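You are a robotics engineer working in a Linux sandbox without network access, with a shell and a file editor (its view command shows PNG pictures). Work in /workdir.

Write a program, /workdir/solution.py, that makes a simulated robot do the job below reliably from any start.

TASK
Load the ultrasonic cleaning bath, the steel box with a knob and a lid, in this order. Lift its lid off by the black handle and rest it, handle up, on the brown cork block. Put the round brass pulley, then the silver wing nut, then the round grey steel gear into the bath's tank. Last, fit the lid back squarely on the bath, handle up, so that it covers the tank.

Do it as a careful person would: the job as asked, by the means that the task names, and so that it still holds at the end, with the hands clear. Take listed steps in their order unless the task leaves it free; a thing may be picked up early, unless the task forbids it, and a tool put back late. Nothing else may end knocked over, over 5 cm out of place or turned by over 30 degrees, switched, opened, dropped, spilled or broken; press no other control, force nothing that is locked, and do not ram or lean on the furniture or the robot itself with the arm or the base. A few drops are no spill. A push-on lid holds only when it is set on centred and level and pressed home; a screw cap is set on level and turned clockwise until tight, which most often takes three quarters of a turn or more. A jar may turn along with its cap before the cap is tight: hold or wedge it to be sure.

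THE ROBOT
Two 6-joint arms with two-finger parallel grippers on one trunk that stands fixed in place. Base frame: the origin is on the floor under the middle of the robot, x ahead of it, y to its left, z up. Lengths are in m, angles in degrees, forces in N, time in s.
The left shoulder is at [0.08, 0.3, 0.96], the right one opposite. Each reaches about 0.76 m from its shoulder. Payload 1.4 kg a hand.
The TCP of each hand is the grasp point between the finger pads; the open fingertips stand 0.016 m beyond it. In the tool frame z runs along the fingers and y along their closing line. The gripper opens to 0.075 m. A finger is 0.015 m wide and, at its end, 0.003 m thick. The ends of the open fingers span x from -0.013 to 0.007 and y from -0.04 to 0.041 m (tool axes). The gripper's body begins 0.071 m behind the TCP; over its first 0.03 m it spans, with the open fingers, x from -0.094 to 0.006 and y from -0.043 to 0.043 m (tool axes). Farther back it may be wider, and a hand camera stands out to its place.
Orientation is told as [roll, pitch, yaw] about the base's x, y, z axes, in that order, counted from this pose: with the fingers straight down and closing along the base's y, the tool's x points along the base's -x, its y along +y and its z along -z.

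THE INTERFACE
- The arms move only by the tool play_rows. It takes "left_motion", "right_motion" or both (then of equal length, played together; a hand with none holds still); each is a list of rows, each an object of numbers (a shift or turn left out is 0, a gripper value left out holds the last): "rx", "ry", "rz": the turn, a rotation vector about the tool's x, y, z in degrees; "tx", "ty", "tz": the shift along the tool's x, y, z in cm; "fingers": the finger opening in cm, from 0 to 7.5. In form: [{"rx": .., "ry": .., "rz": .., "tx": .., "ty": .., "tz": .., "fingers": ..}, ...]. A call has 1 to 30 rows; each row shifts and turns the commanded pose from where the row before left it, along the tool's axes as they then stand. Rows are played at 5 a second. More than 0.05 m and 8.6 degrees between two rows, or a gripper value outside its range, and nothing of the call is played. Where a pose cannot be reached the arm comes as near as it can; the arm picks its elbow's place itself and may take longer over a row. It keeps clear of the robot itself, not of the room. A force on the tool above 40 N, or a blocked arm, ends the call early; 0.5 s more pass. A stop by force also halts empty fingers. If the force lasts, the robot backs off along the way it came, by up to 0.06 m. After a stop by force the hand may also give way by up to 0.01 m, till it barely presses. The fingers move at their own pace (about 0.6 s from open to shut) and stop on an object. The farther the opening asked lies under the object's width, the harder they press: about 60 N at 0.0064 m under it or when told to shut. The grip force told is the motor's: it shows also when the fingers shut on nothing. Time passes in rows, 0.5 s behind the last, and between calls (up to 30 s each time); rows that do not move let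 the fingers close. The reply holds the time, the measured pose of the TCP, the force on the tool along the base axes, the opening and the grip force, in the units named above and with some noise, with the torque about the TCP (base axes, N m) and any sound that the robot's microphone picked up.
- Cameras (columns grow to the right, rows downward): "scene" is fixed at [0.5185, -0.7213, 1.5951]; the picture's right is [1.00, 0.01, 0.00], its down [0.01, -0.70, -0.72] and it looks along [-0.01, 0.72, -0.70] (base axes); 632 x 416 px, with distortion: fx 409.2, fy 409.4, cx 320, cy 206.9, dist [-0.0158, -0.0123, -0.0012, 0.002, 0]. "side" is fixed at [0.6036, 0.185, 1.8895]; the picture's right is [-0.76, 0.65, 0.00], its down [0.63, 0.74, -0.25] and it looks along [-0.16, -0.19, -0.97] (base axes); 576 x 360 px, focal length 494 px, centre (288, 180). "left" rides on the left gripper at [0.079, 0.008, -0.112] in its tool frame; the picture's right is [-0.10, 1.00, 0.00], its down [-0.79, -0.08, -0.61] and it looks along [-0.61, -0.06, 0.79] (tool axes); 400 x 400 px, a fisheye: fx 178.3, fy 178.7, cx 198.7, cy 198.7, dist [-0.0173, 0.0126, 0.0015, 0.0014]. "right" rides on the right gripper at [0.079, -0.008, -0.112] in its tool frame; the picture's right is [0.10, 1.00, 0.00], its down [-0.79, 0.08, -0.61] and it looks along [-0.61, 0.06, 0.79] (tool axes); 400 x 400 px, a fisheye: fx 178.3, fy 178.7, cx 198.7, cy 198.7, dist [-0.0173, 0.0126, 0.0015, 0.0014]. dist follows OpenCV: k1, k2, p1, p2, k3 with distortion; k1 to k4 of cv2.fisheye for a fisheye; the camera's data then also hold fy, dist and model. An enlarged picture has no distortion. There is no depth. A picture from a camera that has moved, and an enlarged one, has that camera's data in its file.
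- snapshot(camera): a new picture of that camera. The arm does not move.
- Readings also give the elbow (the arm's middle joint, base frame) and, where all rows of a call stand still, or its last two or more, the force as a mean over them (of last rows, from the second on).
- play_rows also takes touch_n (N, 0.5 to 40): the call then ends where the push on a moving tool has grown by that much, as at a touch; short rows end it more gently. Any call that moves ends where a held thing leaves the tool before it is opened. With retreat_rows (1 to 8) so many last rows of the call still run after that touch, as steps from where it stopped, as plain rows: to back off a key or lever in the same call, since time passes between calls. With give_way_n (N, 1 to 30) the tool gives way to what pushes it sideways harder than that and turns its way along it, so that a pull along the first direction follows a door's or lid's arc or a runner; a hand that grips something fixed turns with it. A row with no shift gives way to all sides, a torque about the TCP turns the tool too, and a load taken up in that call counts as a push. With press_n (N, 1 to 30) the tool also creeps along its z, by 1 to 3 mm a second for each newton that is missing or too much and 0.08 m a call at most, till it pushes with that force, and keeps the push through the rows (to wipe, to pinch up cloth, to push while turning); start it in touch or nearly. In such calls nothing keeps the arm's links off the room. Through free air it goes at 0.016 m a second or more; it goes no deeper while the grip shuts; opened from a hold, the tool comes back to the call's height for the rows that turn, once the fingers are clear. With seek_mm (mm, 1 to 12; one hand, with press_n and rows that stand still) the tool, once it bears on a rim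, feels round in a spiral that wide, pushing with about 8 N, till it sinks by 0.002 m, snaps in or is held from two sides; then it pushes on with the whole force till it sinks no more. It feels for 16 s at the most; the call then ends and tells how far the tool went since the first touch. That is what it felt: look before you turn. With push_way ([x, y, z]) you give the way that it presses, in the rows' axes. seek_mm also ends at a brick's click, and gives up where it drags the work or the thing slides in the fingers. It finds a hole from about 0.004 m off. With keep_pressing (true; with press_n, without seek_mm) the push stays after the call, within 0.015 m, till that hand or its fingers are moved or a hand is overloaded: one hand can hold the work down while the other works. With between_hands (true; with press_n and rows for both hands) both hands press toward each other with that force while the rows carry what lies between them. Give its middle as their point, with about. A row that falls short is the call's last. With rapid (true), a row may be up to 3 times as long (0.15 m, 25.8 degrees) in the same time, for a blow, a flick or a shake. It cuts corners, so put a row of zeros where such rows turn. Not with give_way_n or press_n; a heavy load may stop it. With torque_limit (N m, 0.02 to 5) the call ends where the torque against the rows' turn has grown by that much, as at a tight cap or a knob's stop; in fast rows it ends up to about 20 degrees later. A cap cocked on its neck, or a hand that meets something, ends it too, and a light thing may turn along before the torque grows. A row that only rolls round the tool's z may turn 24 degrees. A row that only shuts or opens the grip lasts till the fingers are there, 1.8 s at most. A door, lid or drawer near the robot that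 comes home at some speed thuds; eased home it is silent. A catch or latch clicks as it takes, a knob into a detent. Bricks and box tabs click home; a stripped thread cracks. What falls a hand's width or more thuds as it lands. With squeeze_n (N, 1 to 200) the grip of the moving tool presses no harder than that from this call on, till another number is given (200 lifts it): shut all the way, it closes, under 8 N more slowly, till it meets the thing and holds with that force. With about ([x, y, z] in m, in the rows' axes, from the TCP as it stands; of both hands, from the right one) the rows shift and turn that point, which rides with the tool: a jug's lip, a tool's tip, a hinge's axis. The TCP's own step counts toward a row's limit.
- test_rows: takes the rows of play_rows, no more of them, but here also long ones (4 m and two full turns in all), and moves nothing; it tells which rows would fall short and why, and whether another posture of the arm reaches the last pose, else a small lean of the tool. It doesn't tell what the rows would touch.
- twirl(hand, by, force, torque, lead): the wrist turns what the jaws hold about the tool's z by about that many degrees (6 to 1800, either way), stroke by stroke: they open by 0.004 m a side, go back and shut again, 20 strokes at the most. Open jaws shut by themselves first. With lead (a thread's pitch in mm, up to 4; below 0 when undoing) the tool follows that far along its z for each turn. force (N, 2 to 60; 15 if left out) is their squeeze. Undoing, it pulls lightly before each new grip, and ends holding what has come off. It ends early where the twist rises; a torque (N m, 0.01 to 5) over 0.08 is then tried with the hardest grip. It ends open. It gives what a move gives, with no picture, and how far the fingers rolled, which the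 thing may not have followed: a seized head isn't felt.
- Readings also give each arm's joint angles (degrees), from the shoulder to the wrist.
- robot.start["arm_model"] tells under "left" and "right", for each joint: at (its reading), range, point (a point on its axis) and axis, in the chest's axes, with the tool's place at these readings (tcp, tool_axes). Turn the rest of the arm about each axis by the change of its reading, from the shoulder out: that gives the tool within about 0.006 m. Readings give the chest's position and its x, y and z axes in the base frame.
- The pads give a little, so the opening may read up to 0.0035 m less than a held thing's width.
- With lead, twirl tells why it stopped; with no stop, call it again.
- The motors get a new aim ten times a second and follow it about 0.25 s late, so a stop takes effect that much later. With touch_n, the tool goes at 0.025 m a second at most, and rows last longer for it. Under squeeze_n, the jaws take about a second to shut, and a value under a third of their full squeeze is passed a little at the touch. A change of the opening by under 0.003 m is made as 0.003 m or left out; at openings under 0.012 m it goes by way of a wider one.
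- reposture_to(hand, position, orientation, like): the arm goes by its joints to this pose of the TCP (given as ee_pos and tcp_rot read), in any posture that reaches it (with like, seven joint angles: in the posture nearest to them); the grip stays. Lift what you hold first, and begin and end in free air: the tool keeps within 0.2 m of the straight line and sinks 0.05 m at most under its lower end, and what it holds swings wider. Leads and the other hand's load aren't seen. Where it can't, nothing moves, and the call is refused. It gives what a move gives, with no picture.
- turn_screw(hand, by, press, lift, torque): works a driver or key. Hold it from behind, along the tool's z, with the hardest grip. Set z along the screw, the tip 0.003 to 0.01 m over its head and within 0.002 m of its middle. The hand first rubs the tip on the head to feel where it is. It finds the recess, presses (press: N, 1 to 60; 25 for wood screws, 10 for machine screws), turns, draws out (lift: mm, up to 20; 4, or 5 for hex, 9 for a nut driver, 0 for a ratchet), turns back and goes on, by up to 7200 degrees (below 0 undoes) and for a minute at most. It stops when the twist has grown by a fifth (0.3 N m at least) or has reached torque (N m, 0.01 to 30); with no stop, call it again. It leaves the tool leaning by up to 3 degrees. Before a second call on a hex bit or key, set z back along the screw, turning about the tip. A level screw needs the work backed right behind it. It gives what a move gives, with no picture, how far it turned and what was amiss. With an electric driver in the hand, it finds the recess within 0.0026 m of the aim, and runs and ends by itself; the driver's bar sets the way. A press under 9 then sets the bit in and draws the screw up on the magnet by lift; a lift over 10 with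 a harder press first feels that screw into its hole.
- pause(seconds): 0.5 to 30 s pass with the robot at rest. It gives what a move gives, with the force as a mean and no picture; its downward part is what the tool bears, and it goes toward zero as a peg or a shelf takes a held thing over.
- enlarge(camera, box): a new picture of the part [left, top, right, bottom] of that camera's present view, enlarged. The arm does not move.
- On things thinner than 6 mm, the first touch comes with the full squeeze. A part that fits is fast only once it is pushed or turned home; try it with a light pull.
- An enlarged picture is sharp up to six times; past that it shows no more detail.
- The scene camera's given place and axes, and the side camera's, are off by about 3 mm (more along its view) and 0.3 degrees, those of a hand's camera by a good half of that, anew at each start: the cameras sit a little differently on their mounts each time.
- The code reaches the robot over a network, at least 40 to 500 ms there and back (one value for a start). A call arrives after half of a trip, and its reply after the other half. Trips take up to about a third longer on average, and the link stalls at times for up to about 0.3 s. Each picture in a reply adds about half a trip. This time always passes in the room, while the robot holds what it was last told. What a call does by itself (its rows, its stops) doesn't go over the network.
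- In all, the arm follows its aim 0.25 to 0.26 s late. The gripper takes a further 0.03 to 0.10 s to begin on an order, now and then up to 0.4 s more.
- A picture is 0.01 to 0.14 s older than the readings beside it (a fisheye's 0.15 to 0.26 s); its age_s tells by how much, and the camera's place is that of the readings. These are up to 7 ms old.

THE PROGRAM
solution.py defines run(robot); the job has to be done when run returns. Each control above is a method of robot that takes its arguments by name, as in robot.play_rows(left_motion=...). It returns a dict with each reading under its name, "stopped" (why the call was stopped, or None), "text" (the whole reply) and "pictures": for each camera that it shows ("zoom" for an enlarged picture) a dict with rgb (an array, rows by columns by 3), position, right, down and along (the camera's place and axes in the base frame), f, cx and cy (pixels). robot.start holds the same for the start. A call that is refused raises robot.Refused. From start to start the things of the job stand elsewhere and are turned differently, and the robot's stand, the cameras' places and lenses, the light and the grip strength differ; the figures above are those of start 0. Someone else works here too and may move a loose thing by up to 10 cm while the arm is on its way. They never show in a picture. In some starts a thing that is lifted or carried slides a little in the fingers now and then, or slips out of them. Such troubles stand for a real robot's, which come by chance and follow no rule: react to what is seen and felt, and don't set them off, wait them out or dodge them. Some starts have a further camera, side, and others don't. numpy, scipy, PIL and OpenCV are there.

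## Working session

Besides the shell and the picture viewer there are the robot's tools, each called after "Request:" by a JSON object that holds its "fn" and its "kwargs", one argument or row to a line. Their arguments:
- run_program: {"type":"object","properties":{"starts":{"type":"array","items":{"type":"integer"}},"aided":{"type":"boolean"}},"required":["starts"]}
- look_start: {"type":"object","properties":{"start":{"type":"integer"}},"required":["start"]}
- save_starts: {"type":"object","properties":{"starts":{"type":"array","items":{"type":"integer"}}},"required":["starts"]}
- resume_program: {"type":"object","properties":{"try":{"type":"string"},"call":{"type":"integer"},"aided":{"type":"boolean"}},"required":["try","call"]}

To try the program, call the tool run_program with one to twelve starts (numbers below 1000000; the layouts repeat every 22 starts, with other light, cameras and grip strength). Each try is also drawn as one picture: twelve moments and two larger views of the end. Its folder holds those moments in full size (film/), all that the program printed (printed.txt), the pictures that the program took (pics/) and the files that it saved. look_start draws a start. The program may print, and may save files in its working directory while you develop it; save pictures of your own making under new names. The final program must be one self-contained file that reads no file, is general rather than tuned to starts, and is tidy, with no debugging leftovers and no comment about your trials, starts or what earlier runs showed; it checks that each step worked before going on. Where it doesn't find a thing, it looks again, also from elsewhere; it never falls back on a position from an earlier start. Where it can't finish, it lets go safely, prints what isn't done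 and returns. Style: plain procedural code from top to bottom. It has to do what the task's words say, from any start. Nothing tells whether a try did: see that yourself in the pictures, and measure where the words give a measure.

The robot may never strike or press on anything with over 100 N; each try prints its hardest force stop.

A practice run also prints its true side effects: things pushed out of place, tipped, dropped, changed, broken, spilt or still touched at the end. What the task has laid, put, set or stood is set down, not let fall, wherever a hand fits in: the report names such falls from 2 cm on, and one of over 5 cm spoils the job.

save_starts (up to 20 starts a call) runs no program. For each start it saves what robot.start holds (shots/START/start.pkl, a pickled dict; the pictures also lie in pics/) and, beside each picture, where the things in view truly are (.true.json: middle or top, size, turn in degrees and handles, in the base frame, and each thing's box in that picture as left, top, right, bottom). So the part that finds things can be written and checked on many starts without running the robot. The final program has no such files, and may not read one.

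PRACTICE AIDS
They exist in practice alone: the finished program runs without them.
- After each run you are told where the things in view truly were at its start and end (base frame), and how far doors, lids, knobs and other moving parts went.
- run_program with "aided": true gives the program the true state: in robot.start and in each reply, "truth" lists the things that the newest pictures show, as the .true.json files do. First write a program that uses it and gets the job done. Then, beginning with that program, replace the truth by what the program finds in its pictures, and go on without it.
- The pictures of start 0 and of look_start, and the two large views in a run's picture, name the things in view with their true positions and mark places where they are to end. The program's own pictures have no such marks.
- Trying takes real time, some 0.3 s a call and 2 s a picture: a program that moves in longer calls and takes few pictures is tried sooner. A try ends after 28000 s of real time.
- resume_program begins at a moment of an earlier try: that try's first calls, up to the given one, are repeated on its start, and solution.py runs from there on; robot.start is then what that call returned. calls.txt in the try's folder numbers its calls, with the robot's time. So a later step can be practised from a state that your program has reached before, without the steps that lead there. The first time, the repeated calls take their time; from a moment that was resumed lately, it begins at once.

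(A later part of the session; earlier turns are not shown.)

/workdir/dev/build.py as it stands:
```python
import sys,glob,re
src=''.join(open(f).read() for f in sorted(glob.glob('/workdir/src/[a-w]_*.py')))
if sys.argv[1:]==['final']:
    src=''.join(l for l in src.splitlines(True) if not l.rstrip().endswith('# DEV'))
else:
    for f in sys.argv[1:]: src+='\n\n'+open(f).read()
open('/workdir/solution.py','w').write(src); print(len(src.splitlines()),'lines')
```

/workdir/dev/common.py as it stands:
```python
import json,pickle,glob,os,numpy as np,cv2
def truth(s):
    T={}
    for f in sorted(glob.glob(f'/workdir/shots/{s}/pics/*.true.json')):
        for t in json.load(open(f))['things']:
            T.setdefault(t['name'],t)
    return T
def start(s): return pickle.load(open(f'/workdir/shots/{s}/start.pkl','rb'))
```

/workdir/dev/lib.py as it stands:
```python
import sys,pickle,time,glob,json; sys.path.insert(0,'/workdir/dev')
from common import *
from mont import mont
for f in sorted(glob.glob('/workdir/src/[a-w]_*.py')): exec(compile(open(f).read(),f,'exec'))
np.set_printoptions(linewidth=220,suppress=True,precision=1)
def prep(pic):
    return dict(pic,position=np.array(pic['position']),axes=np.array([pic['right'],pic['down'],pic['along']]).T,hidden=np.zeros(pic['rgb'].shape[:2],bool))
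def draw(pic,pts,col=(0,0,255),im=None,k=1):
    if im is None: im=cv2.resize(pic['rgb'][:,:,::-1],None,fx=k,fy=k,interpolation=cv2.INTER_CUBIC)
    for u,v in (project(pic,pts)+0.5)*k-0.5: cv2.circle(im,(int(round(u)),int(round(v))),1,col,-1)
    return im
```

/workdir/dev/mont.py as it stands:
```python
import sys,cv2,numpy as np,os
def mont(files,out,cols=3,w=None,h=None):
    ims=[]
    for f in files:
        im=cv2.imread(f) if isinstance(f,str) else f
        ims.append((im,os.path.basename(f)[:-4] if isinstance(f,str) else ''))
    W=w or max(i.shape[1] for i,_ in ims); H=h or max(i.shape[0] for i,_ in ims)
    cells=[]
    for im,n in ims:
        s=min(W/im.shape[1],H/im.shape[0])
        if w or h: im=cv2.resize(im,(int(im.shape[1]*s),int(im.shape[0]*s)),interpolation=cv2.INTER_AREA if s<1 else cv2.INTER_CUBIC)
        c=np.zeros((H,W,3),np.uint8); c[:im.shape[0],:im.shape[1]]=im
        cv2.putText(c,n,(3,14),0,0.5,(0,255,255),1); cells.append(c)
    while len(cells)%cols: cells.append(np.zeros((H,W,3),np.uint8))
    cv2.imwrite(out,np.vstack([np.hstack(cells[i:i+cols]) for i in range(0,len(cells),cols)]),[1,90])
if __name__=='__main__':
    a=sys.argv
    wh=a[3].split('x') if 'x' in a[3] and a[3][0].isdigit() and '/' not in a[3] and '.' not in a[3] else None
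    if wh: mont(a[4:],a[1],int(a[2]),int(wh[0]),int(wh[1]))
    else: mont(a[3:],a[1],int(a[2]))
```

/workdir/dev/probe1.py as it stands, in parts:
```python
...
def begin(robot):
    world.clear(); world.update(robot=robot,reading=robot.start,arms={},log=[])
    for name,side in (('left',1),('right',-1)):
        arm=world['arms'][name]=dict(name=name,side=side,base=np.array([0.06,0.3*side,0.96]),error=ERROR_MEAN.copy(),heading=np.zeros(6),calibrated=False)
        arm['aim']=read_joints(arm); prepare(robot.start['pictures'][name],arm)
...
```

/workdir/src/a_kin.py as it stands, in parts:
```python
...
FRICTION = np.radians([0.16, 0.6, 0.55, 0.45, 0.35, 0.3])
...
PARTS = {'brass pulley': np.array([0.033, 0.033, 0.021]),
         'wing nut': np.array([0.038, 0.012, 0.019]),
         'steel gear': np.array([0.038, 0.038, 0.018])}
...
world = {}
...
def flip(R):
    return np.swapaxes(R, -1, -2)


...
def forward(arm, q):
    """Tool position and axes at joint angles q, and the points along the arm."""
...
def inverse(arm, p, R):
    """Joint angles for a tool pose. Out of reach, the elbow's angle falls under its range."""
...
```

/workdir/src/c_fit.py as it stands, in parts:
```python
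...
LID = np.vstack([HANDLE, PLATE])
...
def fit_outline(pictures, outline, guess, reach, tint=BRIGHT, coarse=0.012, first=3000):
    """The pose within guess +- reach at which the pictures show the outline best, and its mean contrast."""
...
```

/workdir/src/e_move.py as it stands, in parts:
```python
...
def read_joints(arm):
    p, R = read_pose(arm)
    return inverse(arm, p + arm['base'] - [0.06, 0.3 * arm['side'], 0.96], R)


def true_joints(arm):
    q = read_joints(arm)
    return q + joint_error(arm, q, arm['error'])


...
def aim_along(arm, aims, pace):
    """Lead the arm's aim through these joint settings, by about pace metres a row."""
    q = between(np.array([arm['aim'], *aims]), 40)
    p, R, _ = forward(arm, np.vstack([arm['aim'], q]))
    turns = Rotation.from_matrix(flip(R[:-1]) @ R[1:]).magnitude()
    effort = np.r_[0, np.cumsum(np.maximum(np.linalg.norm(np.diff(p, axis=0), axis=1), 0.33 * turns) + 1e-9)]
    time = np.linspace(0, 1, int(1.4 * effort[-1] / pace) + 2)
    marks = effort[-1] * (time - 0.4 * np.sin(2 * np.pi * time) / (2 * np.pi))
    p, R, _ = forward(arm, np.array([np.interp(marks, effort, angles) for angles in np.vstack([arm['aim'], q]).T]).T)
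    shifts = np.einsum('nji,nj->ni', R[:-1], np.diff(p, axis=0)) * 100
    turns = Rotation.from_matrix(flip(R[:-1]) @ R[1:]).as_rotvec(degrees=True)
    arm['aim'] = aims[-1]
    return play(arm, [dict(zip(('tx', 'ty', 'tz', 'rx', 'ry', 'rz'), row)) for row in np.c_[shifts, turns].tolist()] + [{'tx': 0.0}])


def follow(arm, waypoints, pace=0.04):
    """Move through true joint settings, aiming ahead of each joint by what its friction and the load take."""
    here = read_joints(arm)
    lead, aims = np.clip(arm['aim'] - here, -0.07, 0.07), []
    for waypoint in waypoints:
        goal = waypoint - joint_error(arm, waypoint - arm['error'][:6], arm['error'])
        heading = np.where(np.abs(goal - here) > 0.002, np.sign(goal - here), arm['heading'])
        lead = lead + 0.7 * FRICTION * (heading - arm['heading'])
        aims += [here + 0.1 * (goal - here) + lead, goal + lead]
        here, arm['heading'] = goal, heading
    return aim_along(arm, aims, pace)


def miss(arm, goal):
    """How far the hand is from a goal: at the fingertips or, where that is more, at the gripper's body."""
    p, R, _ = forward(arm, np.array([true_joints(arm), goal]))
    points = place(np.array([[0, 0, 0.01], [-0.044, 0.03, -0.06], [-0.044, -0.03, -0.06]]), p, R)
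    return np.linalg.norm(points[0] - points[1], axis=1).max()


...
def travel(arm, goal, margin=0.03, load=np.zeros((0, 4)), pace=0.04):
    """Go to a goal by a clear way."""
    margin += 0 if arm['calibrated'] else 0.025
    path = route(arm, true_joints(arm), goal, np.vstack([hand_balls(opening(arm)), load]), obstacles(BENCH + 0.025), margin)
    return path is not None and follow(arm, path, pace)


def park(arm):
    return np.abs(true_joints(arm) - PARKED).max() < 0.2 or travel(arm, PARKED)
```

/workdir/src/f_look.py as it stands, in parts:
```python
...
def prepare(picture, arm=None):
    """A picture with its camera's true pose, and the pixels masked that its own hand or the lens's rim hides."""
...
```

Request:
{"fn": "run_program", "kwargs": {
  "starts": [0,2],
  "aided": true
}}

```text
start 0: the program ran to its end; ended at 221 s after 140 calls; force stops 0; side effects: none; picture: runs/008_start0/film.png
truly, at the start (base frame, m): bath lid middle [0.59, 0.01, 0.976], turned -90.0 degrees; sanding block middle [0.541, 0.22, 0.795], turned -99.0 degrees; brass pulley middle [0.63, -0.264, 0.79], turned 68.0 degrees; wing nut middle [0.533, -0.197, 0.79], turned -122.0 degrees; steel gear middle [0.606, -0.343, 0.789], turned -12.0 degrees; ultrasonic bath middle [0.602, 0.01, 0.87], turned -90.0 degrees; ultrasonic bath power button middle [0.512, -0.085, 0.806], slid to -0.0 (shut 0.0, open 0.002); ultrasonic bath timer knob middle [0.506, -0.024, 0.812], turned to 0.0 degrees (shut 0.0, open 270.0); large screwdriver middle [0.594, 0.593, 0.792], turned -112.0 degrees; bath plug middle [0.702, -0.144, 0.8], turned -85.0 degrees; t-handle key middle [0.645, 0.535, 0.784], turned -35.0 degrees; digital scale tare button middle [0.759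, -0.28, 0.799], slid to -0.0 (shut 0.0, open 0.002); bath cord middle [0.696, -0.095, 0.794]; sheet offcut middle [0.746, 0.455, 0.781], turned -90.0 degrees; small screwdriver middle [0.589, 0.656, 0.786], turned -128.0 degrees; aluminium bar middle [0.795, 0.289, 0.791], turned 87.0 degrees
truly, at the end (base frame, m): bath lid middle [0.59, 0.01, 0.976], turned -90.0 degrees; sanding block middle [0.541, 0.22, 0.795], turned -99.0 degrees; brass pulley middle [0.63, -0.264, 0.79], turned 68.0 degrees; wing nut middle [0.533, -0.197, 0.79], turned -122.0 degrees; steel gear middle [0.606, -0.343, 0.789], turned -12.0 degrees; ultrasonic bath middle [0.602, 0.01, 0.87], turned -90.0 degrees; feed handwheel middle [0.512, 0.73, 0.815], turned to 0.0 degrees (shut 0.0, open 360.0)
truly, parts that move: ultrasonic bath power button slides from 0 (shut) to 2 (open) mm: -0 at the start, -0 to -0 on the way, -0 at the end; ultrasonic bath timer knob turns from 0 (shut) to 270 (open) degrees: 0 at the start, 0 to 0 on the way, 0 at the end; digital scale tare button slides from 0 (shut) to 2 (open) mm: -0 at the start, -0 to -0 on the way, -0 at the end; feed handwheel turns from 0 (shut) to 360 (open) degrees: 0 at the start, 0 to 0 on the way, 0 at the end; tailstock handwheel turns from 0 (shut) to 360 (open) degrees: -0 at the start, -0 to -0 on the way, -0 at the end; drill lever turns from 0 (shut) to 72 (open) degrees: -0 at the start, -0 to -0 on the way, -0 at the end; drill switch turns from 0 (shut) to 24 (open) degrees: 0 at the start, 0 to 0 on the way, 0 at the end; drill quill slides from 0 (shut) to 36 (open) mm: -0 at the start, -0 to -0 on the way, -0 at the end
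True
True
lid [0.8 2.4] -90.22545249680954 -90.0 0.5045450388084977
lid [-1.8  1.1] -90.30852171515535 -90.0 0.5007126902882869
calib left 744 0.36 [-10.5  -2.    0.9   0.1] [-0.1 -0.7 -0.5 -1.   0.8 -0.2]
2.688839733 43.3
sanding block True 0.9961747684499194 [34.7 19.1 99.6]
    [0.8]    [1.2]    [1.7 1.6 2.7 3.  2.  0.5]    [1.9 1.6 2.5 1.7 0.3]    [1.9 1.1]
calib right 610 0.37 [11.1  1.   2.3 -0.3] [-0.3  0.2 -0.3  2.9 -0.9 -5.2]
2.3314786840000004 106.7
brass pulley True 0.9929595559385217 [27.  19.1 99.7]
    [2.3 1.2]    [ 4.5 10.2  5.7  7.9  3.6  4.  10.4]    [ 5.3  6.   8.1  6.1  8.  10.9  6.1]    [0.9]    [3.8 4.1 4.4 4.3 4.4 8.6 5.8]
wing nut True 0.9971029724335208 [35.  19.  99.8]
    [5.4 0.8]    [0.9]    [1.4]    [3.3 5.1 6.5 2.5 2.  1.9 2. ]    [5.1 1.1]
steel gear True 0.9953196710311806 [22.3 19.  99.7]
    [1.3]    [0.4]    [ 4.4 10.   7.1  8.3  3.9  1.7  2.2]    [1.2]    [2.8 2.7 7.7 0.7]

start 2: the program ran to its end; ended at 211 s after 138 calls; force stops 0; side effects: none; picture: runs/008_start2/film.png
truly, at the start (base frame, m): bath lid middle [0.523, -0.03, 0.976], turned -104.0 degrees; sanding block middle [0.47, 0.201, 0.795], turned 27.0 degrees; brass pulley middle [0.64, -0.331, 0.79], turned 153.0 degrees; wing nut middle [0.499, -0.375, 0.79], turned -168.0 degrees; steel gear middle [0.471, -0.218, 0.789], turned -95.0 degrees; ultrasonic bath middle [0.535, -0.033, 0.87], turned -104.0 degrees; ultrasonic bath power button middle [0.424, -0.102, 0.806], slid to -0.0 (shut 0.0, open 0.002); large screwdriver middle [0.544, 0.493, 0.792], turned -112.0 degrees; bath plug middle [0.648, -0.25, 0.8], turned -93.0 degrees; bath cord middle [0.61, -0.167, 0.799]; ultrasonic bath timer knob middle [0.433, -0.042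, 0.812], turned to 0.0 degrees (shut 0.0, open 270.0); t-handle key middle [0.595, 0.435, 0.784], turned -35.0 degrees; small screwdriver middle [0.539, 0.556, 0.786], turned -128.0 degrees; black lever middle [0.605, 0.502, 0.787], turned -162.0 degrees; sheet offcut middle [0.696, 0.355, 0.781], turned -90.0 degrees; digital scale tare button middle [0.709, -0.38, 0.799], slid to -0.0 (shut 0.0, open 0.002)
truly, at the end (base frame, m): bath lid middle [0.523, -0.03, 0.976], turned -104.0 degrees; sanding block middle [0.47, 0.201, 0.795], turned 27.0 degrees; brass pulley middle [0.64, -0.331, 0.79], turned 153.0 degrees; wing nut middle [0.499, -0.375, 0.79], turned -168.0 degrees; steel gear middle [0.471, -0.218, 0.789], turned -95.0 degrees; ultrasonic bath middle [0.535, -0.033, 0.87], turned -104.0 degrees; feed handwheel middle [0.462, 0.63, 0.815], turned to 0.0 degrees (shut 0.0, open 360.0); cross slide handwheel middle [0.384, 0.753, 0.827], turned to -0.0 degrees (shut 0.0, open 360.0); tailstock handwheel middle [0.526, 0.612, 0.883], turned to -0.0 degrees (shut 0.0, open 360.0); cross slide middle [0.472, 0.743, 0.849], slid to -0.0 (shut -0.022, open 0.009); large screwdriver middle [0.544, 0.493, 0.792], turned -112.0 degrees; small screwdriver middle [0.539, 0.556, 0.786], turned -128.0 degrees
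truly, parts that move: ultrasonic bath power button slides from 0 (shut) to 2 (open) mm: -0 at the start, -0 to -0 on the way, -0 at the end; ultrasonic bath timer knob turns from 0 (shut) to 270 (open) degrees: 0 at the start, 0 to 0 on the way, 0 at the end; digital scale tare button slides from 0 (shut) to 2 (open) mm: -0 at the start, -0 to -0 on the way, -0 at the end; feed handwheel turns from 0 (shut) to 360 (open) degrees: 0 at the start, 0 to 0 on the way, 0 at the end; cross slide handwheel turns from 0 (shut) to 360 (open) degrees: -0 at the start, -0 to -0 on the way, -0 at the end; tailstock handwheel turns from 0 (shut) to 360 (open) degrees: -0 at the start, -0 to -0 on the way, -0 at the end; cross slide slides from -22 (shut) to 9 (open) mm: -0 at the start, -0 to -0 on the way, -0 at the end; drill lever turns from 0 (shut) to 72 (open) degrees: -0 at the start, -0 to -0 on the way, -0 at the end
True
True
lid [-1.1  3.7] 75.78725497394555 -104.0 0.49436030524495367
lid [ 0.4 -4.5] 75.09260726563605 -104.0 0.45922252436529687
calib left 914 0.34 [-4.3  1.4  5.6 -0.3] [ 0.3 -0.3 -0.3 -1.9 -2.  -0.9]
2.6333785180000002 46.5
sanding block True 0.9949403764189454 [33.9 19.1 99.9]
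    [1.7 1.7 1.1]    [2.5 2.5 1. ]    [2.1 4.  2.7 0.8]    [2.8 1. ]    [2.  2.3 1.3]
calib right 789 0.39 [-3.1 -0.4  8.5 -0.2] [-0.2 -0.  -0.  -0.6  1.2 -1. ]
2.378371971 112.8
brass pulley True 0.990836118373911 [37.  19.  99.3]
    [3.  5.8 4.7 3.9 1.7 1.9 2. ]    [6.2 2.1 4.3 7.6 5.9 3.  2.7]    [ 4.5  2.1  3.   4.2 11.   3.8  1.9]    [1.7 1.2]    [4.3 4.  1.8 1.9 1.8 2.9 1.8]
wing nut True 0.9948589834657703 [36.4 19.  99.6]
    [5.1 1.1]    [1.7 3.  1.5]    [5.7 2.2 2.1 2.6 1. ]    [3.1 1.3]    [2.2 1.4]
steel gear True 0.9961064243021035 [25.3 19.  99.8]
    [1.8 1.5 1.8 1.5]    [3.8 1.1]    [2.5 0.9]    [1.7 2.7 2.5 2.  1.4]    [1.4]
```

```bash
cd /workdir; cat > /tmp/a.py <<'E'
exec(open('/workdir/dev/lib.py').read())
np.set_printoptions(precision=2)
D=pickle.load(open('runs/008_start0/log.pkl','rb'))
L=[e for e in D['log'] if e[0]=='right'][:26]
for n,g,t,a,r,m in L: print(np.degrees(g).round(),'err',np.degrees(g-t),'lead',np.degrees(a-r),'%.1f'%(m*1000))
ims=[]
for run in ('008_start0','008_start2'):
    D=pickle.load(open(f'runs/{run}/log.pkl','rb'))
    for n in ['sanding block']+list(PARTS):
        c=np.array(D['T'][n]['centre'])
        ims.append(draw(D[n][1],c[None]))
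    ims+=[p['rgb'][:,:,::-1] for p in D['bench']]
print([i.shape for i in ims])
mont(ims,'dev/o.jpg',4,480,400)
E
python3 /tmp/a.py
```

```text
[-10.  57.  50.  46.  87.  85.] err [-0.01 -0.6   0.43  0.09  0.15  0.22] lead [-0.24 -0.84  0.74 -0.16 -0.24 -0.09] 3.5
[-10.  57.  50.  46.  87.  85.] err [ 0.04 -0.16 -1.06  0.36  0.02 -0.18] lead [-0.2  -1.   -0.32  0.19  0.27  0.15] 8.1
[-10.  57.  50.  46.  87.  85.] err [ 0.06  0.3   1.11 -0.59 -0.    0.12] lead [-0.13 -0.7   0.03  0.23  0.27 -0.15] 9.3
[-10.  57.  50.  46.  87.  85.] err [ 0.06  0.05 -0.93  0.61 -0.19  0.04] lead [-0.08  0.19 -0.13  0.21  0.08  0.31] 4.7
[-10.  57.  50.  46.  87.  85.] err [ 0.01  0.17  0.63 -0.58  0.14 -0.  ] lead [-0.07  0.37 -0.27  0.27 -0.27  0.31] 4.8
[-10.  57.  50.  46.  87.  85.] err [ 0.04 -0.04 -1.04  0.61  0.03  0.02] lead [-0.03  0.33 -0.54  0.25  0.25  0.34] 6.1
[-10.  57.  50.  46.  87.  85.] err [-0.03  0.11  1.43 -0.91 -0.07 -0.17] lead [-0.06  0.44  0.12 -0.03  0.18  0.17] 8.8
[-10.  57.  52.  43.  87.  85.] err [ 0.1   0.06 -0.58  0.53  0.08 -0.05] lead [ 0.04  0.49  0.32 -0.13  0.26  0.11] 2.3
[-10.  57.  52.  43.  87.  85.] err [-0.04  0.1  -0.16 -0.14  0.07 -0.07] lead [ 0.01  0.59 -0.61  0.36  0.33  0.04] 1.2
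[-10.  58.  50.  44.  87.  85.] err [ 0.04  0.02  0.75 -0.38  0.07  0.11] lead [ 0.05  0.61  0.15 -0.02  0.4   0.15] 4.5
[-10.  58.  50.  44.  87.  85.] err [-0.    0.01 -1.72  0.82 -0.18 -0.08] lead [ 0.05  0.62 -0.81  0.18  0.22  0.06] 10.2
[-10.  58.  50.  44.  87.  85.] err [ 0.01 -0.13  1.19 -0.57  0.19  0.11] lead [ 0.06  0.49 -0.38  0.24 -0.09  0.17] 5.7
[-10.  58.  50.  44.  87.  85.] err [-0.03 -0.33 -0.74  0.37 -0.24  0.02] lead [ 0.02 -0.68 -0.35 -0.02  0.17  0.18] 7.9
[-10.  58.  50.  44.  87.  85.] err [ 0.   -0.11  0.9  -0.7   0.22 -0.02] lead [ 0.02 -0.79 -0.22 -0.08 -0.11  0.16] 3.6
[-10.  58.  50.  44.  87.  85.] err [ 0.    0.49 -1.81  1.42 -0.19 -0.12] lead [ 0.03 -0.29 -1.26  0.71  0.19  0.05] 4.0
[-10.  58.  50.  44.  87.  85.] err [ 0.02  0.28  1.29 -0.7   0.24  0.18] lead [ 0.04  0.83 -0.73  0.65 -0.06 -0.19] 10.4
[-9. 58. 50. 44. 87. 86.] err [-0.04 -0.11 -0.56  0.07 -0.31 -0.06] lead [ 0.23  0.72 -0.52  0.09  0.12  0.16] 5.3
[-9. 58. 50. 44. 87. 86.] err [-0.11 -0.25  1.29 -0.45  0.13 -0.12] lead [ 0.12  0.48  0.   -0.36 -0.24  0.04] 6.0
[-9. 58. 50. 44. 87. 86.] err [-0.14 -0.22 -0.77  0.09 -0.29  0.17] lead [-0.02 -0.58 -0.   -0.28 -0.04 -0.21] 8.1
[-9. 58. 50. 44. 87. 86.] err [ 0.1  -0.18  1.04 -0.08  0.23  0.04] lead [-0.15 -0.76  0.28 -0.35 -0.29  0.25] 6.1
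[-9. 58. 50. 44. 87. 86.] err [ 0.07  0.51 -2.07  0.77  0.   -0.12] lead [-0.08 -0.25 -1.03  0.41  0.2   0.13] 8.0
[-9. 58. 50. 44. 87. 86.] err [ 0.01  0.08  1.88 -1.18 -0.2   0.1 ] lead [-0.07  0.67  0.08 -0.13  0.   -0.18] 10.9
[-9. 58. 50. 44. 87. 86.] err [-0.   -0.26 -0.64  0.39  0.12  0.06] lead [-0.07  0.42  0.22 -0.37 -0.37 -0.12] 6.1
[-9. 58. 49. 45. 87. 86.] err [-0.01 -0.04  0.26 -0.23 -0.2   0.11] lead [-0.08 -0.46 -0.29  0.03 -0.08 -0.01] 0.9
[-9. 54. 52. 46. 87. 86.] err [-0.07 -0.7   0.63 -0.23  0.23  0.03] lead [-0.15 -1.16  1.11 -0.2  -0.34  0.03] 3.8
[-9. 54. 52. 46. 87. 86.] err [ 0.   -0.19 -0.37  0.17  0.07 -0.03] lead [-0.15 -1.35  0.74 -0.66  0.22 -0.  ] 4.1
[(400, 400, 3), (400, 400, 3), (400, 400, 3), (400, 400, 3), (415, 632, 3), (360, 576, 3), (415, 632, 3), (360, 576, 3), (400, 400, 3), (400, 400, 3), (400, 400, 3), (400, 400, 3), (415, 632, 3), (360, 576, 3), (415, 632, 3), (360, 576, 3)]
```

View /workdir/dev/o.jpg

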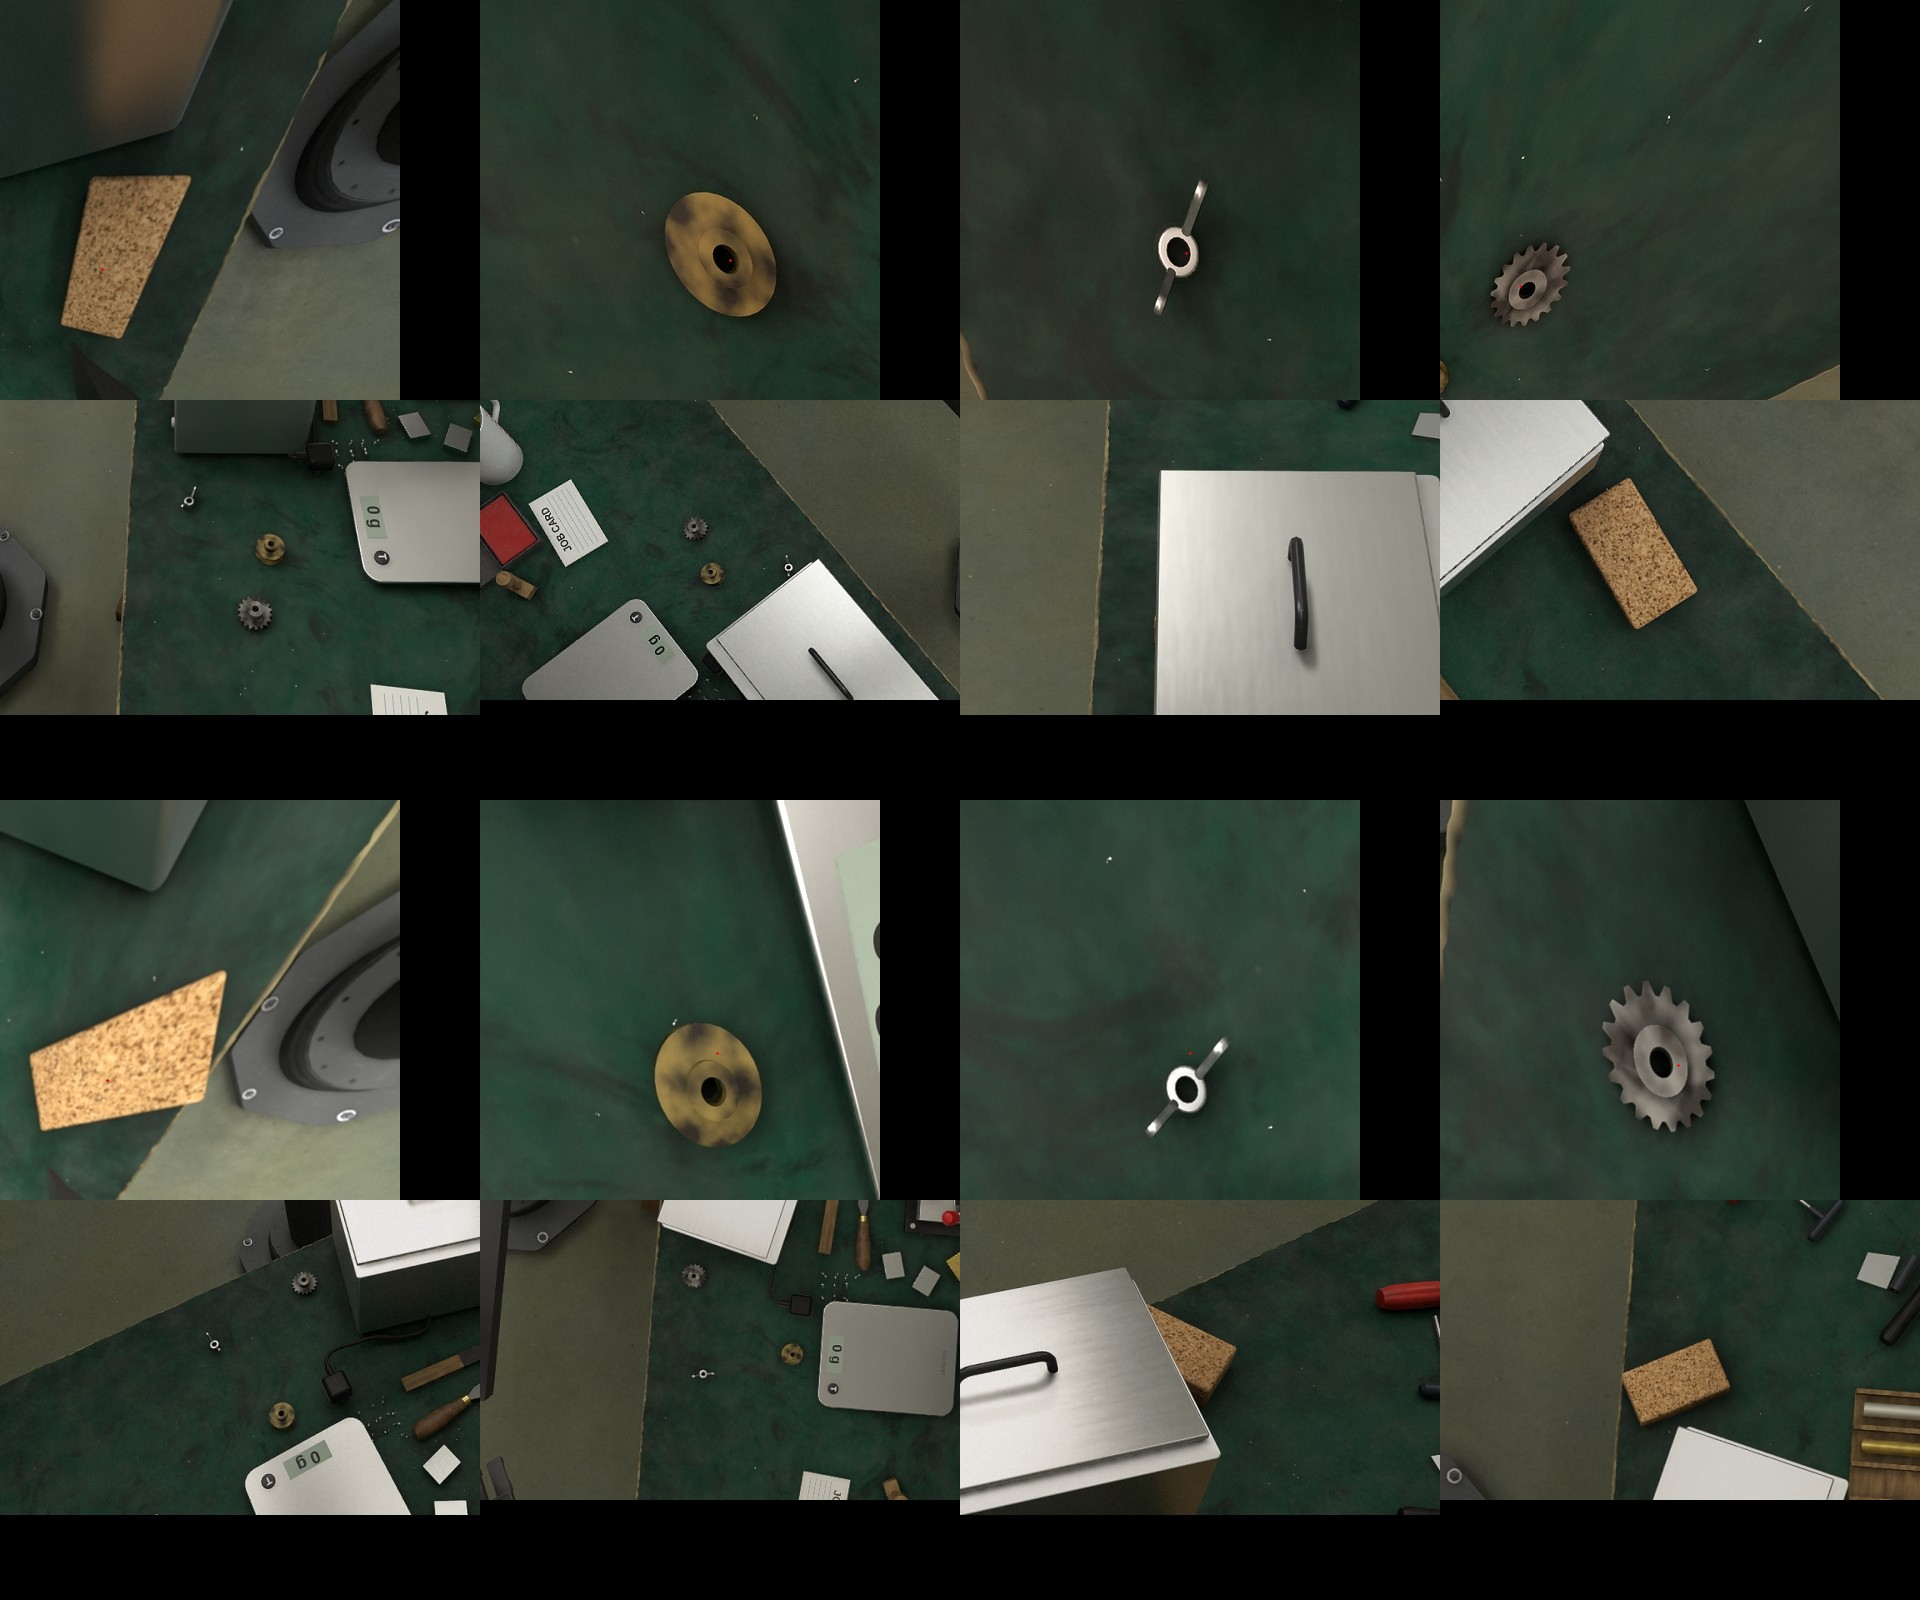

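```bash
cd /workdir; python3 - <<'E'
s=open('src/e_move.py').read()
s=s.replace("int(1.4 * effort[-1] / pace) + 2)","int(1.4 * effort[-1] / pace) + world.get('rows', 8))")
s=s.replace("0.7 * FRICTION","world.get('k', 0.7) * FRICTION")
s=s.replace("(time - 0.4 * np.sin","(time - world.get('ease', 0.4) * np.sin")
open('src/e_move.py','w').write(s)
s=open('dev/probe1.py').read()
open('dev/probe0.py','w').write(s[:s.index('def run')])
E
cat > dev/probe2.py <<'E'
def run(robot):
    begin(robot)
    pic=prepare(robot.start['pictures']['scene'])
    lid,sc=fit_outline([pic],LID,[0.52,0,0.963,0,0,0],[0.25,0.4,0,1.7,0,0],coarse=0.014,first=40000)
    world['lid']=world['bath']=lid; arm=world['arms']['right']; park(arm); D={}
    for q0 in np.radians([[10,40,60,40,87,60],[20,10,100,40,70,-20]]):
        travel(arm,q0); p0,R=forward(arm,q0)[:2]
        for rows,k,ease in ((4,0.3,0.4),(8,0.7,0.4),(8,0.4,0.9),(14,0.7,0.9),(14,0.4,0.4),(24,0.7,0.9)):
            world.update(rows=rows,k=k,ease=ease); rng=np.random.default_rng(1); M=[]; world['log']=[]
            for i in range(6):
                g=inverse(arm,p0+rng.normal(size=3)*0.008,R); m=[]
                for j in range(3):
                    a0,r0=arm['aim'],read_joints(arm); follow(arm,[g],0.012); m.append(miss(arm,g)); world['log'].append((a0,r0,arm['aim'],read_joints(arm),g-true_joints(arm)))
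                M.append(m)
            D[(q0[0],rows,k,ease)]=world['log']
            print(rows,k,ease,np.mean(M,0)*1000,np.max(M,0)*1000)
    pickle.dump(D,open('log.pkl','wb'))
E
python3 dev/build.py dev/probe0.py dev/probe2.py
```

```text
592 lines
```

Request:
{"fn": "run_program", "kwargs": {
  "starts": [0]
}}

```text
start 0: the program ran to its end; ended at 710 s after 220 calls; force stops 0; side effects: none; picture: runs/009_start0/film.png
truly, at the start (base frame, m): bath lid middle [0.59, 0.01, 0.976], turned -90.0 degrees; sanding block middle [0.541, 0.22, 0.795], turned -99.0 degrees; brass pulley middle [0.63, -0.264, 0.79], turned 68.0 degrees; wing nut middle [0.533, -0.197, 0.79], turned -122.0 degrees; steel gear middle [0.606, -0.343, 0.789], turned -12.0 degrees; ultrasonic bath middle [0.602, 0.01, 0.87], turned -90.0 degrees; ultrasonic bath power button middle [0.512, -0.085, 0.806], slid to -0.0 (shut 0.0, open 0.002); ultrasonic bath timer knob middle [0.506, -0.024, 0.812], turned to 0.0 degrees (shut 0.0, open 270.0); large screwdriver middle [0.594, 0.593, 0.792], turned -112.0 degrees; bath plug middle [0.702, -0.144, 0.8], turned -85.0 degrees; t-handle key middle [0.645, 0.535, 0.784], turned -35.0 degrees; digital scale tare button middle [0.759, -0.28, 0.799], slid to -0.0 (shut 0.0, open 0.002); bath cord middle [0.696, -0.095, 0.794]; sheet offcut middle [0.746, 0.455, 0.781], turned -90.0 degrees; small screwdriver middle [0.589, 0.656, 0.786], turned -128.0 degrees; aluminium bar middle [0.795, 0.289, 0.791], turned 87.0 degrees
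truly, at the end (base frame, m): bath lid middle [0.59, 0.01, 0.976], turned -90.0 degrees; sanding block middle [0.541, 0.22, 0.795], turned -99.0 degrees; brass pulley middle [0.63, -0.264, 0.79], turned 68.0 degrees; wing nut middle [0.533, -0.197, 0.79], turned -122.0 degrees; steel gear middle [0.606, -0.343, 0.789], turned -12.0 degrees; ultrasonic bath middle [0.602, 0.01, 0.87], turned -90.0 degrees; ultrasonic bath power button middle [0.512, -0.085, 0.806], slid to -0.0 (shut 0.0, open 0.002); ultrasonic bath timer knob middle [0.506, -0.024, 0.812], turned to 0.0 degrees (shut 0.0, open 270.0); bath plug middle [0.702, -0.144, 0.8], turned -85.0 degrees; bath cord middle [0.696, -0.095, 0.794]; large screwdriver middle [0.594, 0.593, 0.792], turned -112.0 degrees; t-handle key middle [0.645, 0.535, 0.784], turned -35.0 degrees; digital scale tare button middle [0.759, -0.28, 0.799], slid to -0.0 (shut 0.0, open 0.002); sheet offcut middle [0.746, 0.455, 0.781], turned -90.0 degrees; emery stick middle [0.741, 0.045, 0.785], turned 85.0 degrees; small screwdriver middle [0.589, 0.656, 0.786], turned -128.0 degrees
truly, parts that move: ultrasonic bath power button slides from 0 (shut) to 2 (open) mm: -0 at the start, -0 to -0 on the way, -0 at the end; ultrasonic bath timer knob turns from 0 (shut) to 270 (open) degrees: 0 at the start, 0 to 0 on the way, 0 at the end; digital scale tare button slides from 0 (shut) to 2 (open) mm: -0 at the start, -0 to -0 on the way, -0 at the end; drill lever turns from 0 (shut) to 72 (open) degrees: -0 at the start, -0 to -0 on the way, -0 at the end
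4 0.3 0.4 [6.2 2.6 2.2] [12.7  7.9  4.7]
8 0.7 0.4 [5.  1.3 2.7] [8.5 2.2 6.9]
8 0.4 0.9 [6.3 1.3 1.3] [11.5  2.6  1.7]
14 0.7 0.9 [4.8 1.1 3.4] [6.8 2.5 6.4]
14 0.4 0.4 [6.1 2.5 2. ] [11.3  6.5  5.2]
24 0.7 0.9 [6.4 4.  2.5] [11.   7.9  5.1]
4 0.3 0.4 [2.5 1.4 1.7] [3.5 2.1 3.2]
8 0.7 0.4 [2.2 1.6 1.2] [3.  3.5 1.6]
8 0.4 0.9 [2.5 1.  1.2] [3.8 1.5 2.2]
14 0.7 0.9 [2.5 1.1 1.2] [3.9 1.9 2.1]
14 0.4 0.4 [2.9 0.9 1.5] [5.1 1.2 2.8]
24 0.7 0.9 [2.2 1.6 2.1] [4.4 3.5 4.2]
```

```bash
cd /workdir; cat > /tmp/a.py <<'E'
exec(open('/workdir/dev/lib.py').read())
np.set_printoptions(precision=2)
D=pickle.load(open('runs/009_start0/log.pkl','rb'))
K=list(D)
for a0,r0,a1,r1,e in D[K[5]][:15]: print('daim',np.degrees(a1-a0),'dread',np.degrees(r1-r0),'lead',np.degrees(a1-r1))
import matplotlib; matplotlib.use('Agg'); import matplotlib.pyplot as plt
f,ax=plt.subplots(2,6,figsize=(20,8))
for i,k in enumerate(K):
    A=np.degrees(np.array(D[k]))
    for j in range(6): ax[i//6,j].plot(np.clip(A[:,3,j]-A[:,1,j],-3,3),A[:,2,j]-A[:,3,j],'.',label=str(k[1:]))
ax[0,0].legend(); plt.tight_layout(); plt.savefig('dev/o.png',dpi=80)
E
python3 /tmp/a.py
```

```text
daim [ 1.06 -0.26 -1.34  1.3   1.13  0.51] dread [ 0.83 -0.09 -0.91  0.92  1.    0.14] lead [ 0.41  0.31 -0.66  0.37  0.19  0.74]
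daim [ 0.   -0.17  1.11 -0.88 -0.85  0.37] dread [ 0.02 -0.01  0.98 -0.89 -0.47  0.54] lead [ 0.39  0.15 -0.52  0.37 -0.19  0.57]
daim [-0.02 -0.16 -1.41  1.27  0.11 -0.59] dread [-0.01  0.04 -1.64  1.57 -0.01 -0.14] lead [ 0.37 -0.05 -0.29  0.08 -0.08  0.12]
daim [ 0.35 -3.99  7.9  -3.89  0.85  0.67] dread [ 0.18 -3.2   7.69 -3.46  0.14  0.13] lead [ 0.55 -0.84 -0.07 -0.36  0.63  0.67]
daim [ 0.17 -0.79 -1.32  0.82  0.22  0.13] dread [ 0.21 -0.83 -0.69  0.19  0.44  0.18] lead [ 0.51 -0.79 -0.7   0.27  0.41  0.62]
daim [-0.04  0.05  0.91  0.   -0.71 -0.05] dread [ 0.05 -0.35  0.82 -0.1  -0.16  0.08] lead [ 0.43 -0.39 -0.62  0.38 -0.15  0.49]
daim [-0.75  2.82 -3.94  1.   -0.35 -0.89] dread [-0.41  2.01 -4.68  1.61 -0.49 -0.3 ] lead [ 0.09  0.43  0.11 -0.23 -0.01 -0.1 ]
daim [-0.12 -0.02  2.28 -1.23  0.63 -0.17] dread [-0.14  0.04  2.59 -1.53  0.15 -0.37] lead [ 0.11  0.37 -0.2   0.07  0.47  0.11]
daim [ 0.03 -0.06 -1.86  1.56 -0.01  0.63] dread [ 0.03 -0.06 -1.39  1.14  0.08  0.11] lead [ 0.11  0.36 -0.67  0.49  0.38  0.62]
daim [-0.66  1.77 -3.03  1.35 -1.   -0.83] dread [-0.56  1.73 -3.65  1.75 -0.28 -0.17] lead [ 0.01  0.4  -0.04  0.09 -0.34 -0.03]
daim [-0.1   0.04  1.4  -1.03 -0.23 -0.23] dread [-0.17  0.1   1.88 -0.98 -0.35 -0.21] lead [ 0.08  0.34 -0.52  0.04 -0.22 -0.05]
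daim [ 0.07 -0.06 -2.02  1.21  0.6  -0.02] dread [-0.01 -0.07 -2.21  1.26  0.15 -0.13] lead [ 0.16  0.36 -0.33 -0.02  0.23  0.05]
daim [ 0.07 -3.44  7.99 -4.94 -0.04  0.1 ] dread [-0.   -2.46  8.14 -5.17  0.05  0.03] lead [ 0.23 -0.62 -0.49  0.21  0.15  0.11]
daim [ 0.07 -0.14 -1.69  1.48 -0.08  0.07] dread [ 0.12 -0.13 -1.57  1.49  0.05  0.03] lead [ 0.19 -0.62 -0.61  0.2   0.02  0.15]
daim [-0.04 -0.01  1.42 -1.26 -0.62  0.04] dread [-0.11 -0.31  1.63 -1.46 -0.56 -0.02] lead [ 0.25 -0.32 -0.83  0.4  -0.04  0.2 ]Traceback (most recent call last):
  File "/tmp/a.py", line 6, in <module>
    import matplotlib; matplotlib.use('Agg'); import matplotlib.pyplot as plt
    ^^^^^^^^^^^^^^^^^
ModuleNotFoundError: No module named 'matplotlib'
```

```bash
cd /workdir; cat > /tmp/a.py <<'E'
exec(open('/workdir/dev/lib.py').read())
np.set_printoptions(precision=2)
D=pickle.load(open('runs/009_start0/log.pkl','rb'))
for k in D:
    A=np.degrees(np.array(D[k])); o=[]
    for j in range(6):
        d=A[:,3,j]-A[:,1,j]; l=A[:,2,j]-A[:,3,j]; m=np.abs(d)>0.15
        X_=np.c_[np.ones(m.sum()),np.sign(d[m])]; c=np.linalg.lstsq(X_,l[m],rcond=None)[0]; o.append('%5.2f %5.2f (%.2f)'%(*c,np.std(X_@c-l[m])))
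    print(k[1:],' | '.join(o))
E
python3 /tmp/a.py
```

```text
(4, 0.3, 0.4)  0.04  0.14 (0.14) | -0.31  0.80 (0.21) |  0.47  0.33 (0.46) | -0.39  0.35 (0.29) |  0.05  0.22 (0.24) |  0.11  0.30 (0.06)
(8, 0.7, 0.4)  0.10  0.16 (0.08) | -0.11  1.02 (0.16) |  0.10  0.44 (0.55) | -0.14  0.42 (0.31) |  0.10  0.28 (0.18) |  0.19  0.21 (0.12)
(8, 0.4, 0.9)  0.16  0.18 (0.07) | -0.01  0.92 (0.23) | -0.29  0.45 (0.53) |  0.09  0.30 (0.44) |  0.08  0.12 (0.10) | -0.02  0.23 (0.11)
(14, 0.7, 0.9)  0.06  0.23 (0.10) | -0.02  0.93 (0.19) | -0.18  0.43 (0.48) | -0.02  0.38 (0.31) |  0.12  0.25 (0.17) |  0.12  0.33 (0.06)
(14, 0.4, 0.4)  0.25  0.17 (0.08) |  0.14  0.96 (0.26) | -0.57  0.63 (0.66) |  0.35  0.42 (0.63) |  0.16  0.21 (0.11) |  0.32  0.19 (0.05)
(24, 0.7, 0.9)  0.28  0.22 (0.05) |  0.01  0.60 (0.20) | -0.47  0.02 (0.28) |  0.19  0.05 (0.25) |  0.12  0.28 (0.12) |  0.29  0.31 (0.06)
(4, 0.3, 0.4)  0.33  0.19 (0.11) |  0.24  0.60 (0.18) | -0.62  0.41 (0.22) |  0.22  0.29 (0.23) |  0.05  0.37 (0.10) |  0.38  0.18 (0.04)
(8, 0.7, 0.4)  0.41  0.16 (0.07) |  0.18  0.54 (0.13) | -0.45  0.45 (0.14) |  0.01  0.30 (0.19) |  0.20  0.28 (0.17) |  0.49  0.27 (0.23)
(8, 0.4, 0.9)  0.42  0.10 (0.11) |  0.03  0.56 (0.10) | -0.24  0.29 (0.22) | -0.14  0.24 (0.21) |  0.11  0.13 (0.18) |  0.45  0.29 (0.16)
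(14, 0.7, 0.9)  0.42  0.20 (0.08) |  0.05  0.61 (0.15) | -0.27  0.35 (0.18) |  0.02  0.27 (0.14) |  0.26  0.25 (0.14) |  0.49  0.24 (0.12)
(14, 0.4, 0.4)  0.30  0.23 (0.10) | -0.07  0.56 (0.13) | -0.31  0.40 (0.18) |  0.12  0.27 (0.19) |  0.35  0.29 (0.05) |  0.40  0.33 (0.16)
(24, 0.7, 0.9)  0.20  0.28 (0.13) | -0.35  0.45 (0.10) | -0.01  0.21 (0.28) | -0.11  0.19 (0.20) |  0.19  0.28 (0.19) |  0.43  0.33 (0.14)
```

```bash
cd /workdir; sed -n '20,24p' runs/009_start0/calls.txt | cut -c1-600; cat > /tmp/a.py <<'E'
exec(open('/workdir/dev/lib.py').read())
np.set_printoptions(precision=2)
D=pickle.load(open('runs/009_start0/log.pkl','rb')); arm=dict(side=-1,base=np.array([0.06,-0.3,0.96]))
A=np.vstack([np.array(D[k]) for k in D])
pa,Ra,_=forward(arm,A[:,2]); pr,Rr,_=forward(arm,A[:,3])
for i in range(0,len(A),18): print((pa-pr)[i:i+18].mean(0)*1000,(pa-pr)[i:i+18].std(0)*1000,Rotation.from_matrix(Ra@flip(Rr)).as_rotvec(degrees=True)[i:i+18].mean(0))
print((pa-pr)[36:54]*1000)
E
python3 /tmp/a.py
```

```text
20 41.0 s play_rows
21 43.7 s play_rows
22 46.0 s play_rows
23 48.3 s play_rows
24 50.8 s play_rows
[-0.03  0.22  0.34] [0.88 1.22 6.56] [ 0.07 -0.16 -0.08]
[-0.06  0.64  1.25] [1.05 0.95 6.29] [ 0.04 -0.14 -0.08]
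[0.22 1.08 1.91] [0.96 1.7  6.19] [ 0.14 -0.19 -0.06]
[0.33 0.8  1.08] [1.22 1.64 6.49] [ 0.07 -0.08 -0.19]
[0.72 1.61 1.52] [0.92 1.27 6.09] [ 0.09 -0.07 -0.21]
[0.24 2.52 1.9 ] [0.6  1.51 5.76] [ 0.14 -0.14 -0.03]
[1.36 2.63 1.57] [1.29 0.55 2.35] [ 0.1   0.04 -0.07]
[0.62 3.35 1.94] [1.12 0.85 2.59] [ 0.17 -0.09 -0.02]
[0.29 3.21 2.42] [1.51 0.74 2.38] [ 0.26 -0.25 -0.04]
[-0.02  2.87  2.12] [1.72 0.82 2.87] [ 0.15 -0.16 -0.14]
[-0.1   1.92  2.38] [1.11 1.26 2.97] [ 0.11 -0.12 -0.06]
[-0.85  1.    1.54] [0.85 1.22 2.74] [ 0.06 -0.13 -0.27]
[[-0.93  2.84  6.13]
 [-0.98  2.65  8.  ]
 [-0.62  3.32  9.53]
 [-0.75  3.66  7.42]
 [-0.61  3.71  7.37]
 [-0.55  2.57  7.42]
 [ 1.31 -0.01 -4.79]
 [ 0.9  -1.14 -4.44]
 [-0.35 -1.62 -0.57]
 [ 1.57 -0.79 -4.77]
 [ 1.58 -0.14 -4.71]
 [ 1.11  0.11 -4.32]
 [ 0.05 -0.51  7.25]
 [-0.86 -0.35  9.71]
 [-0.    0.98  9.02]
 [ 1.67  0.68 -5.13]
 [ 1.22  1.34 -4.78]
 [ 0.17  2.17 -3.94]]
```

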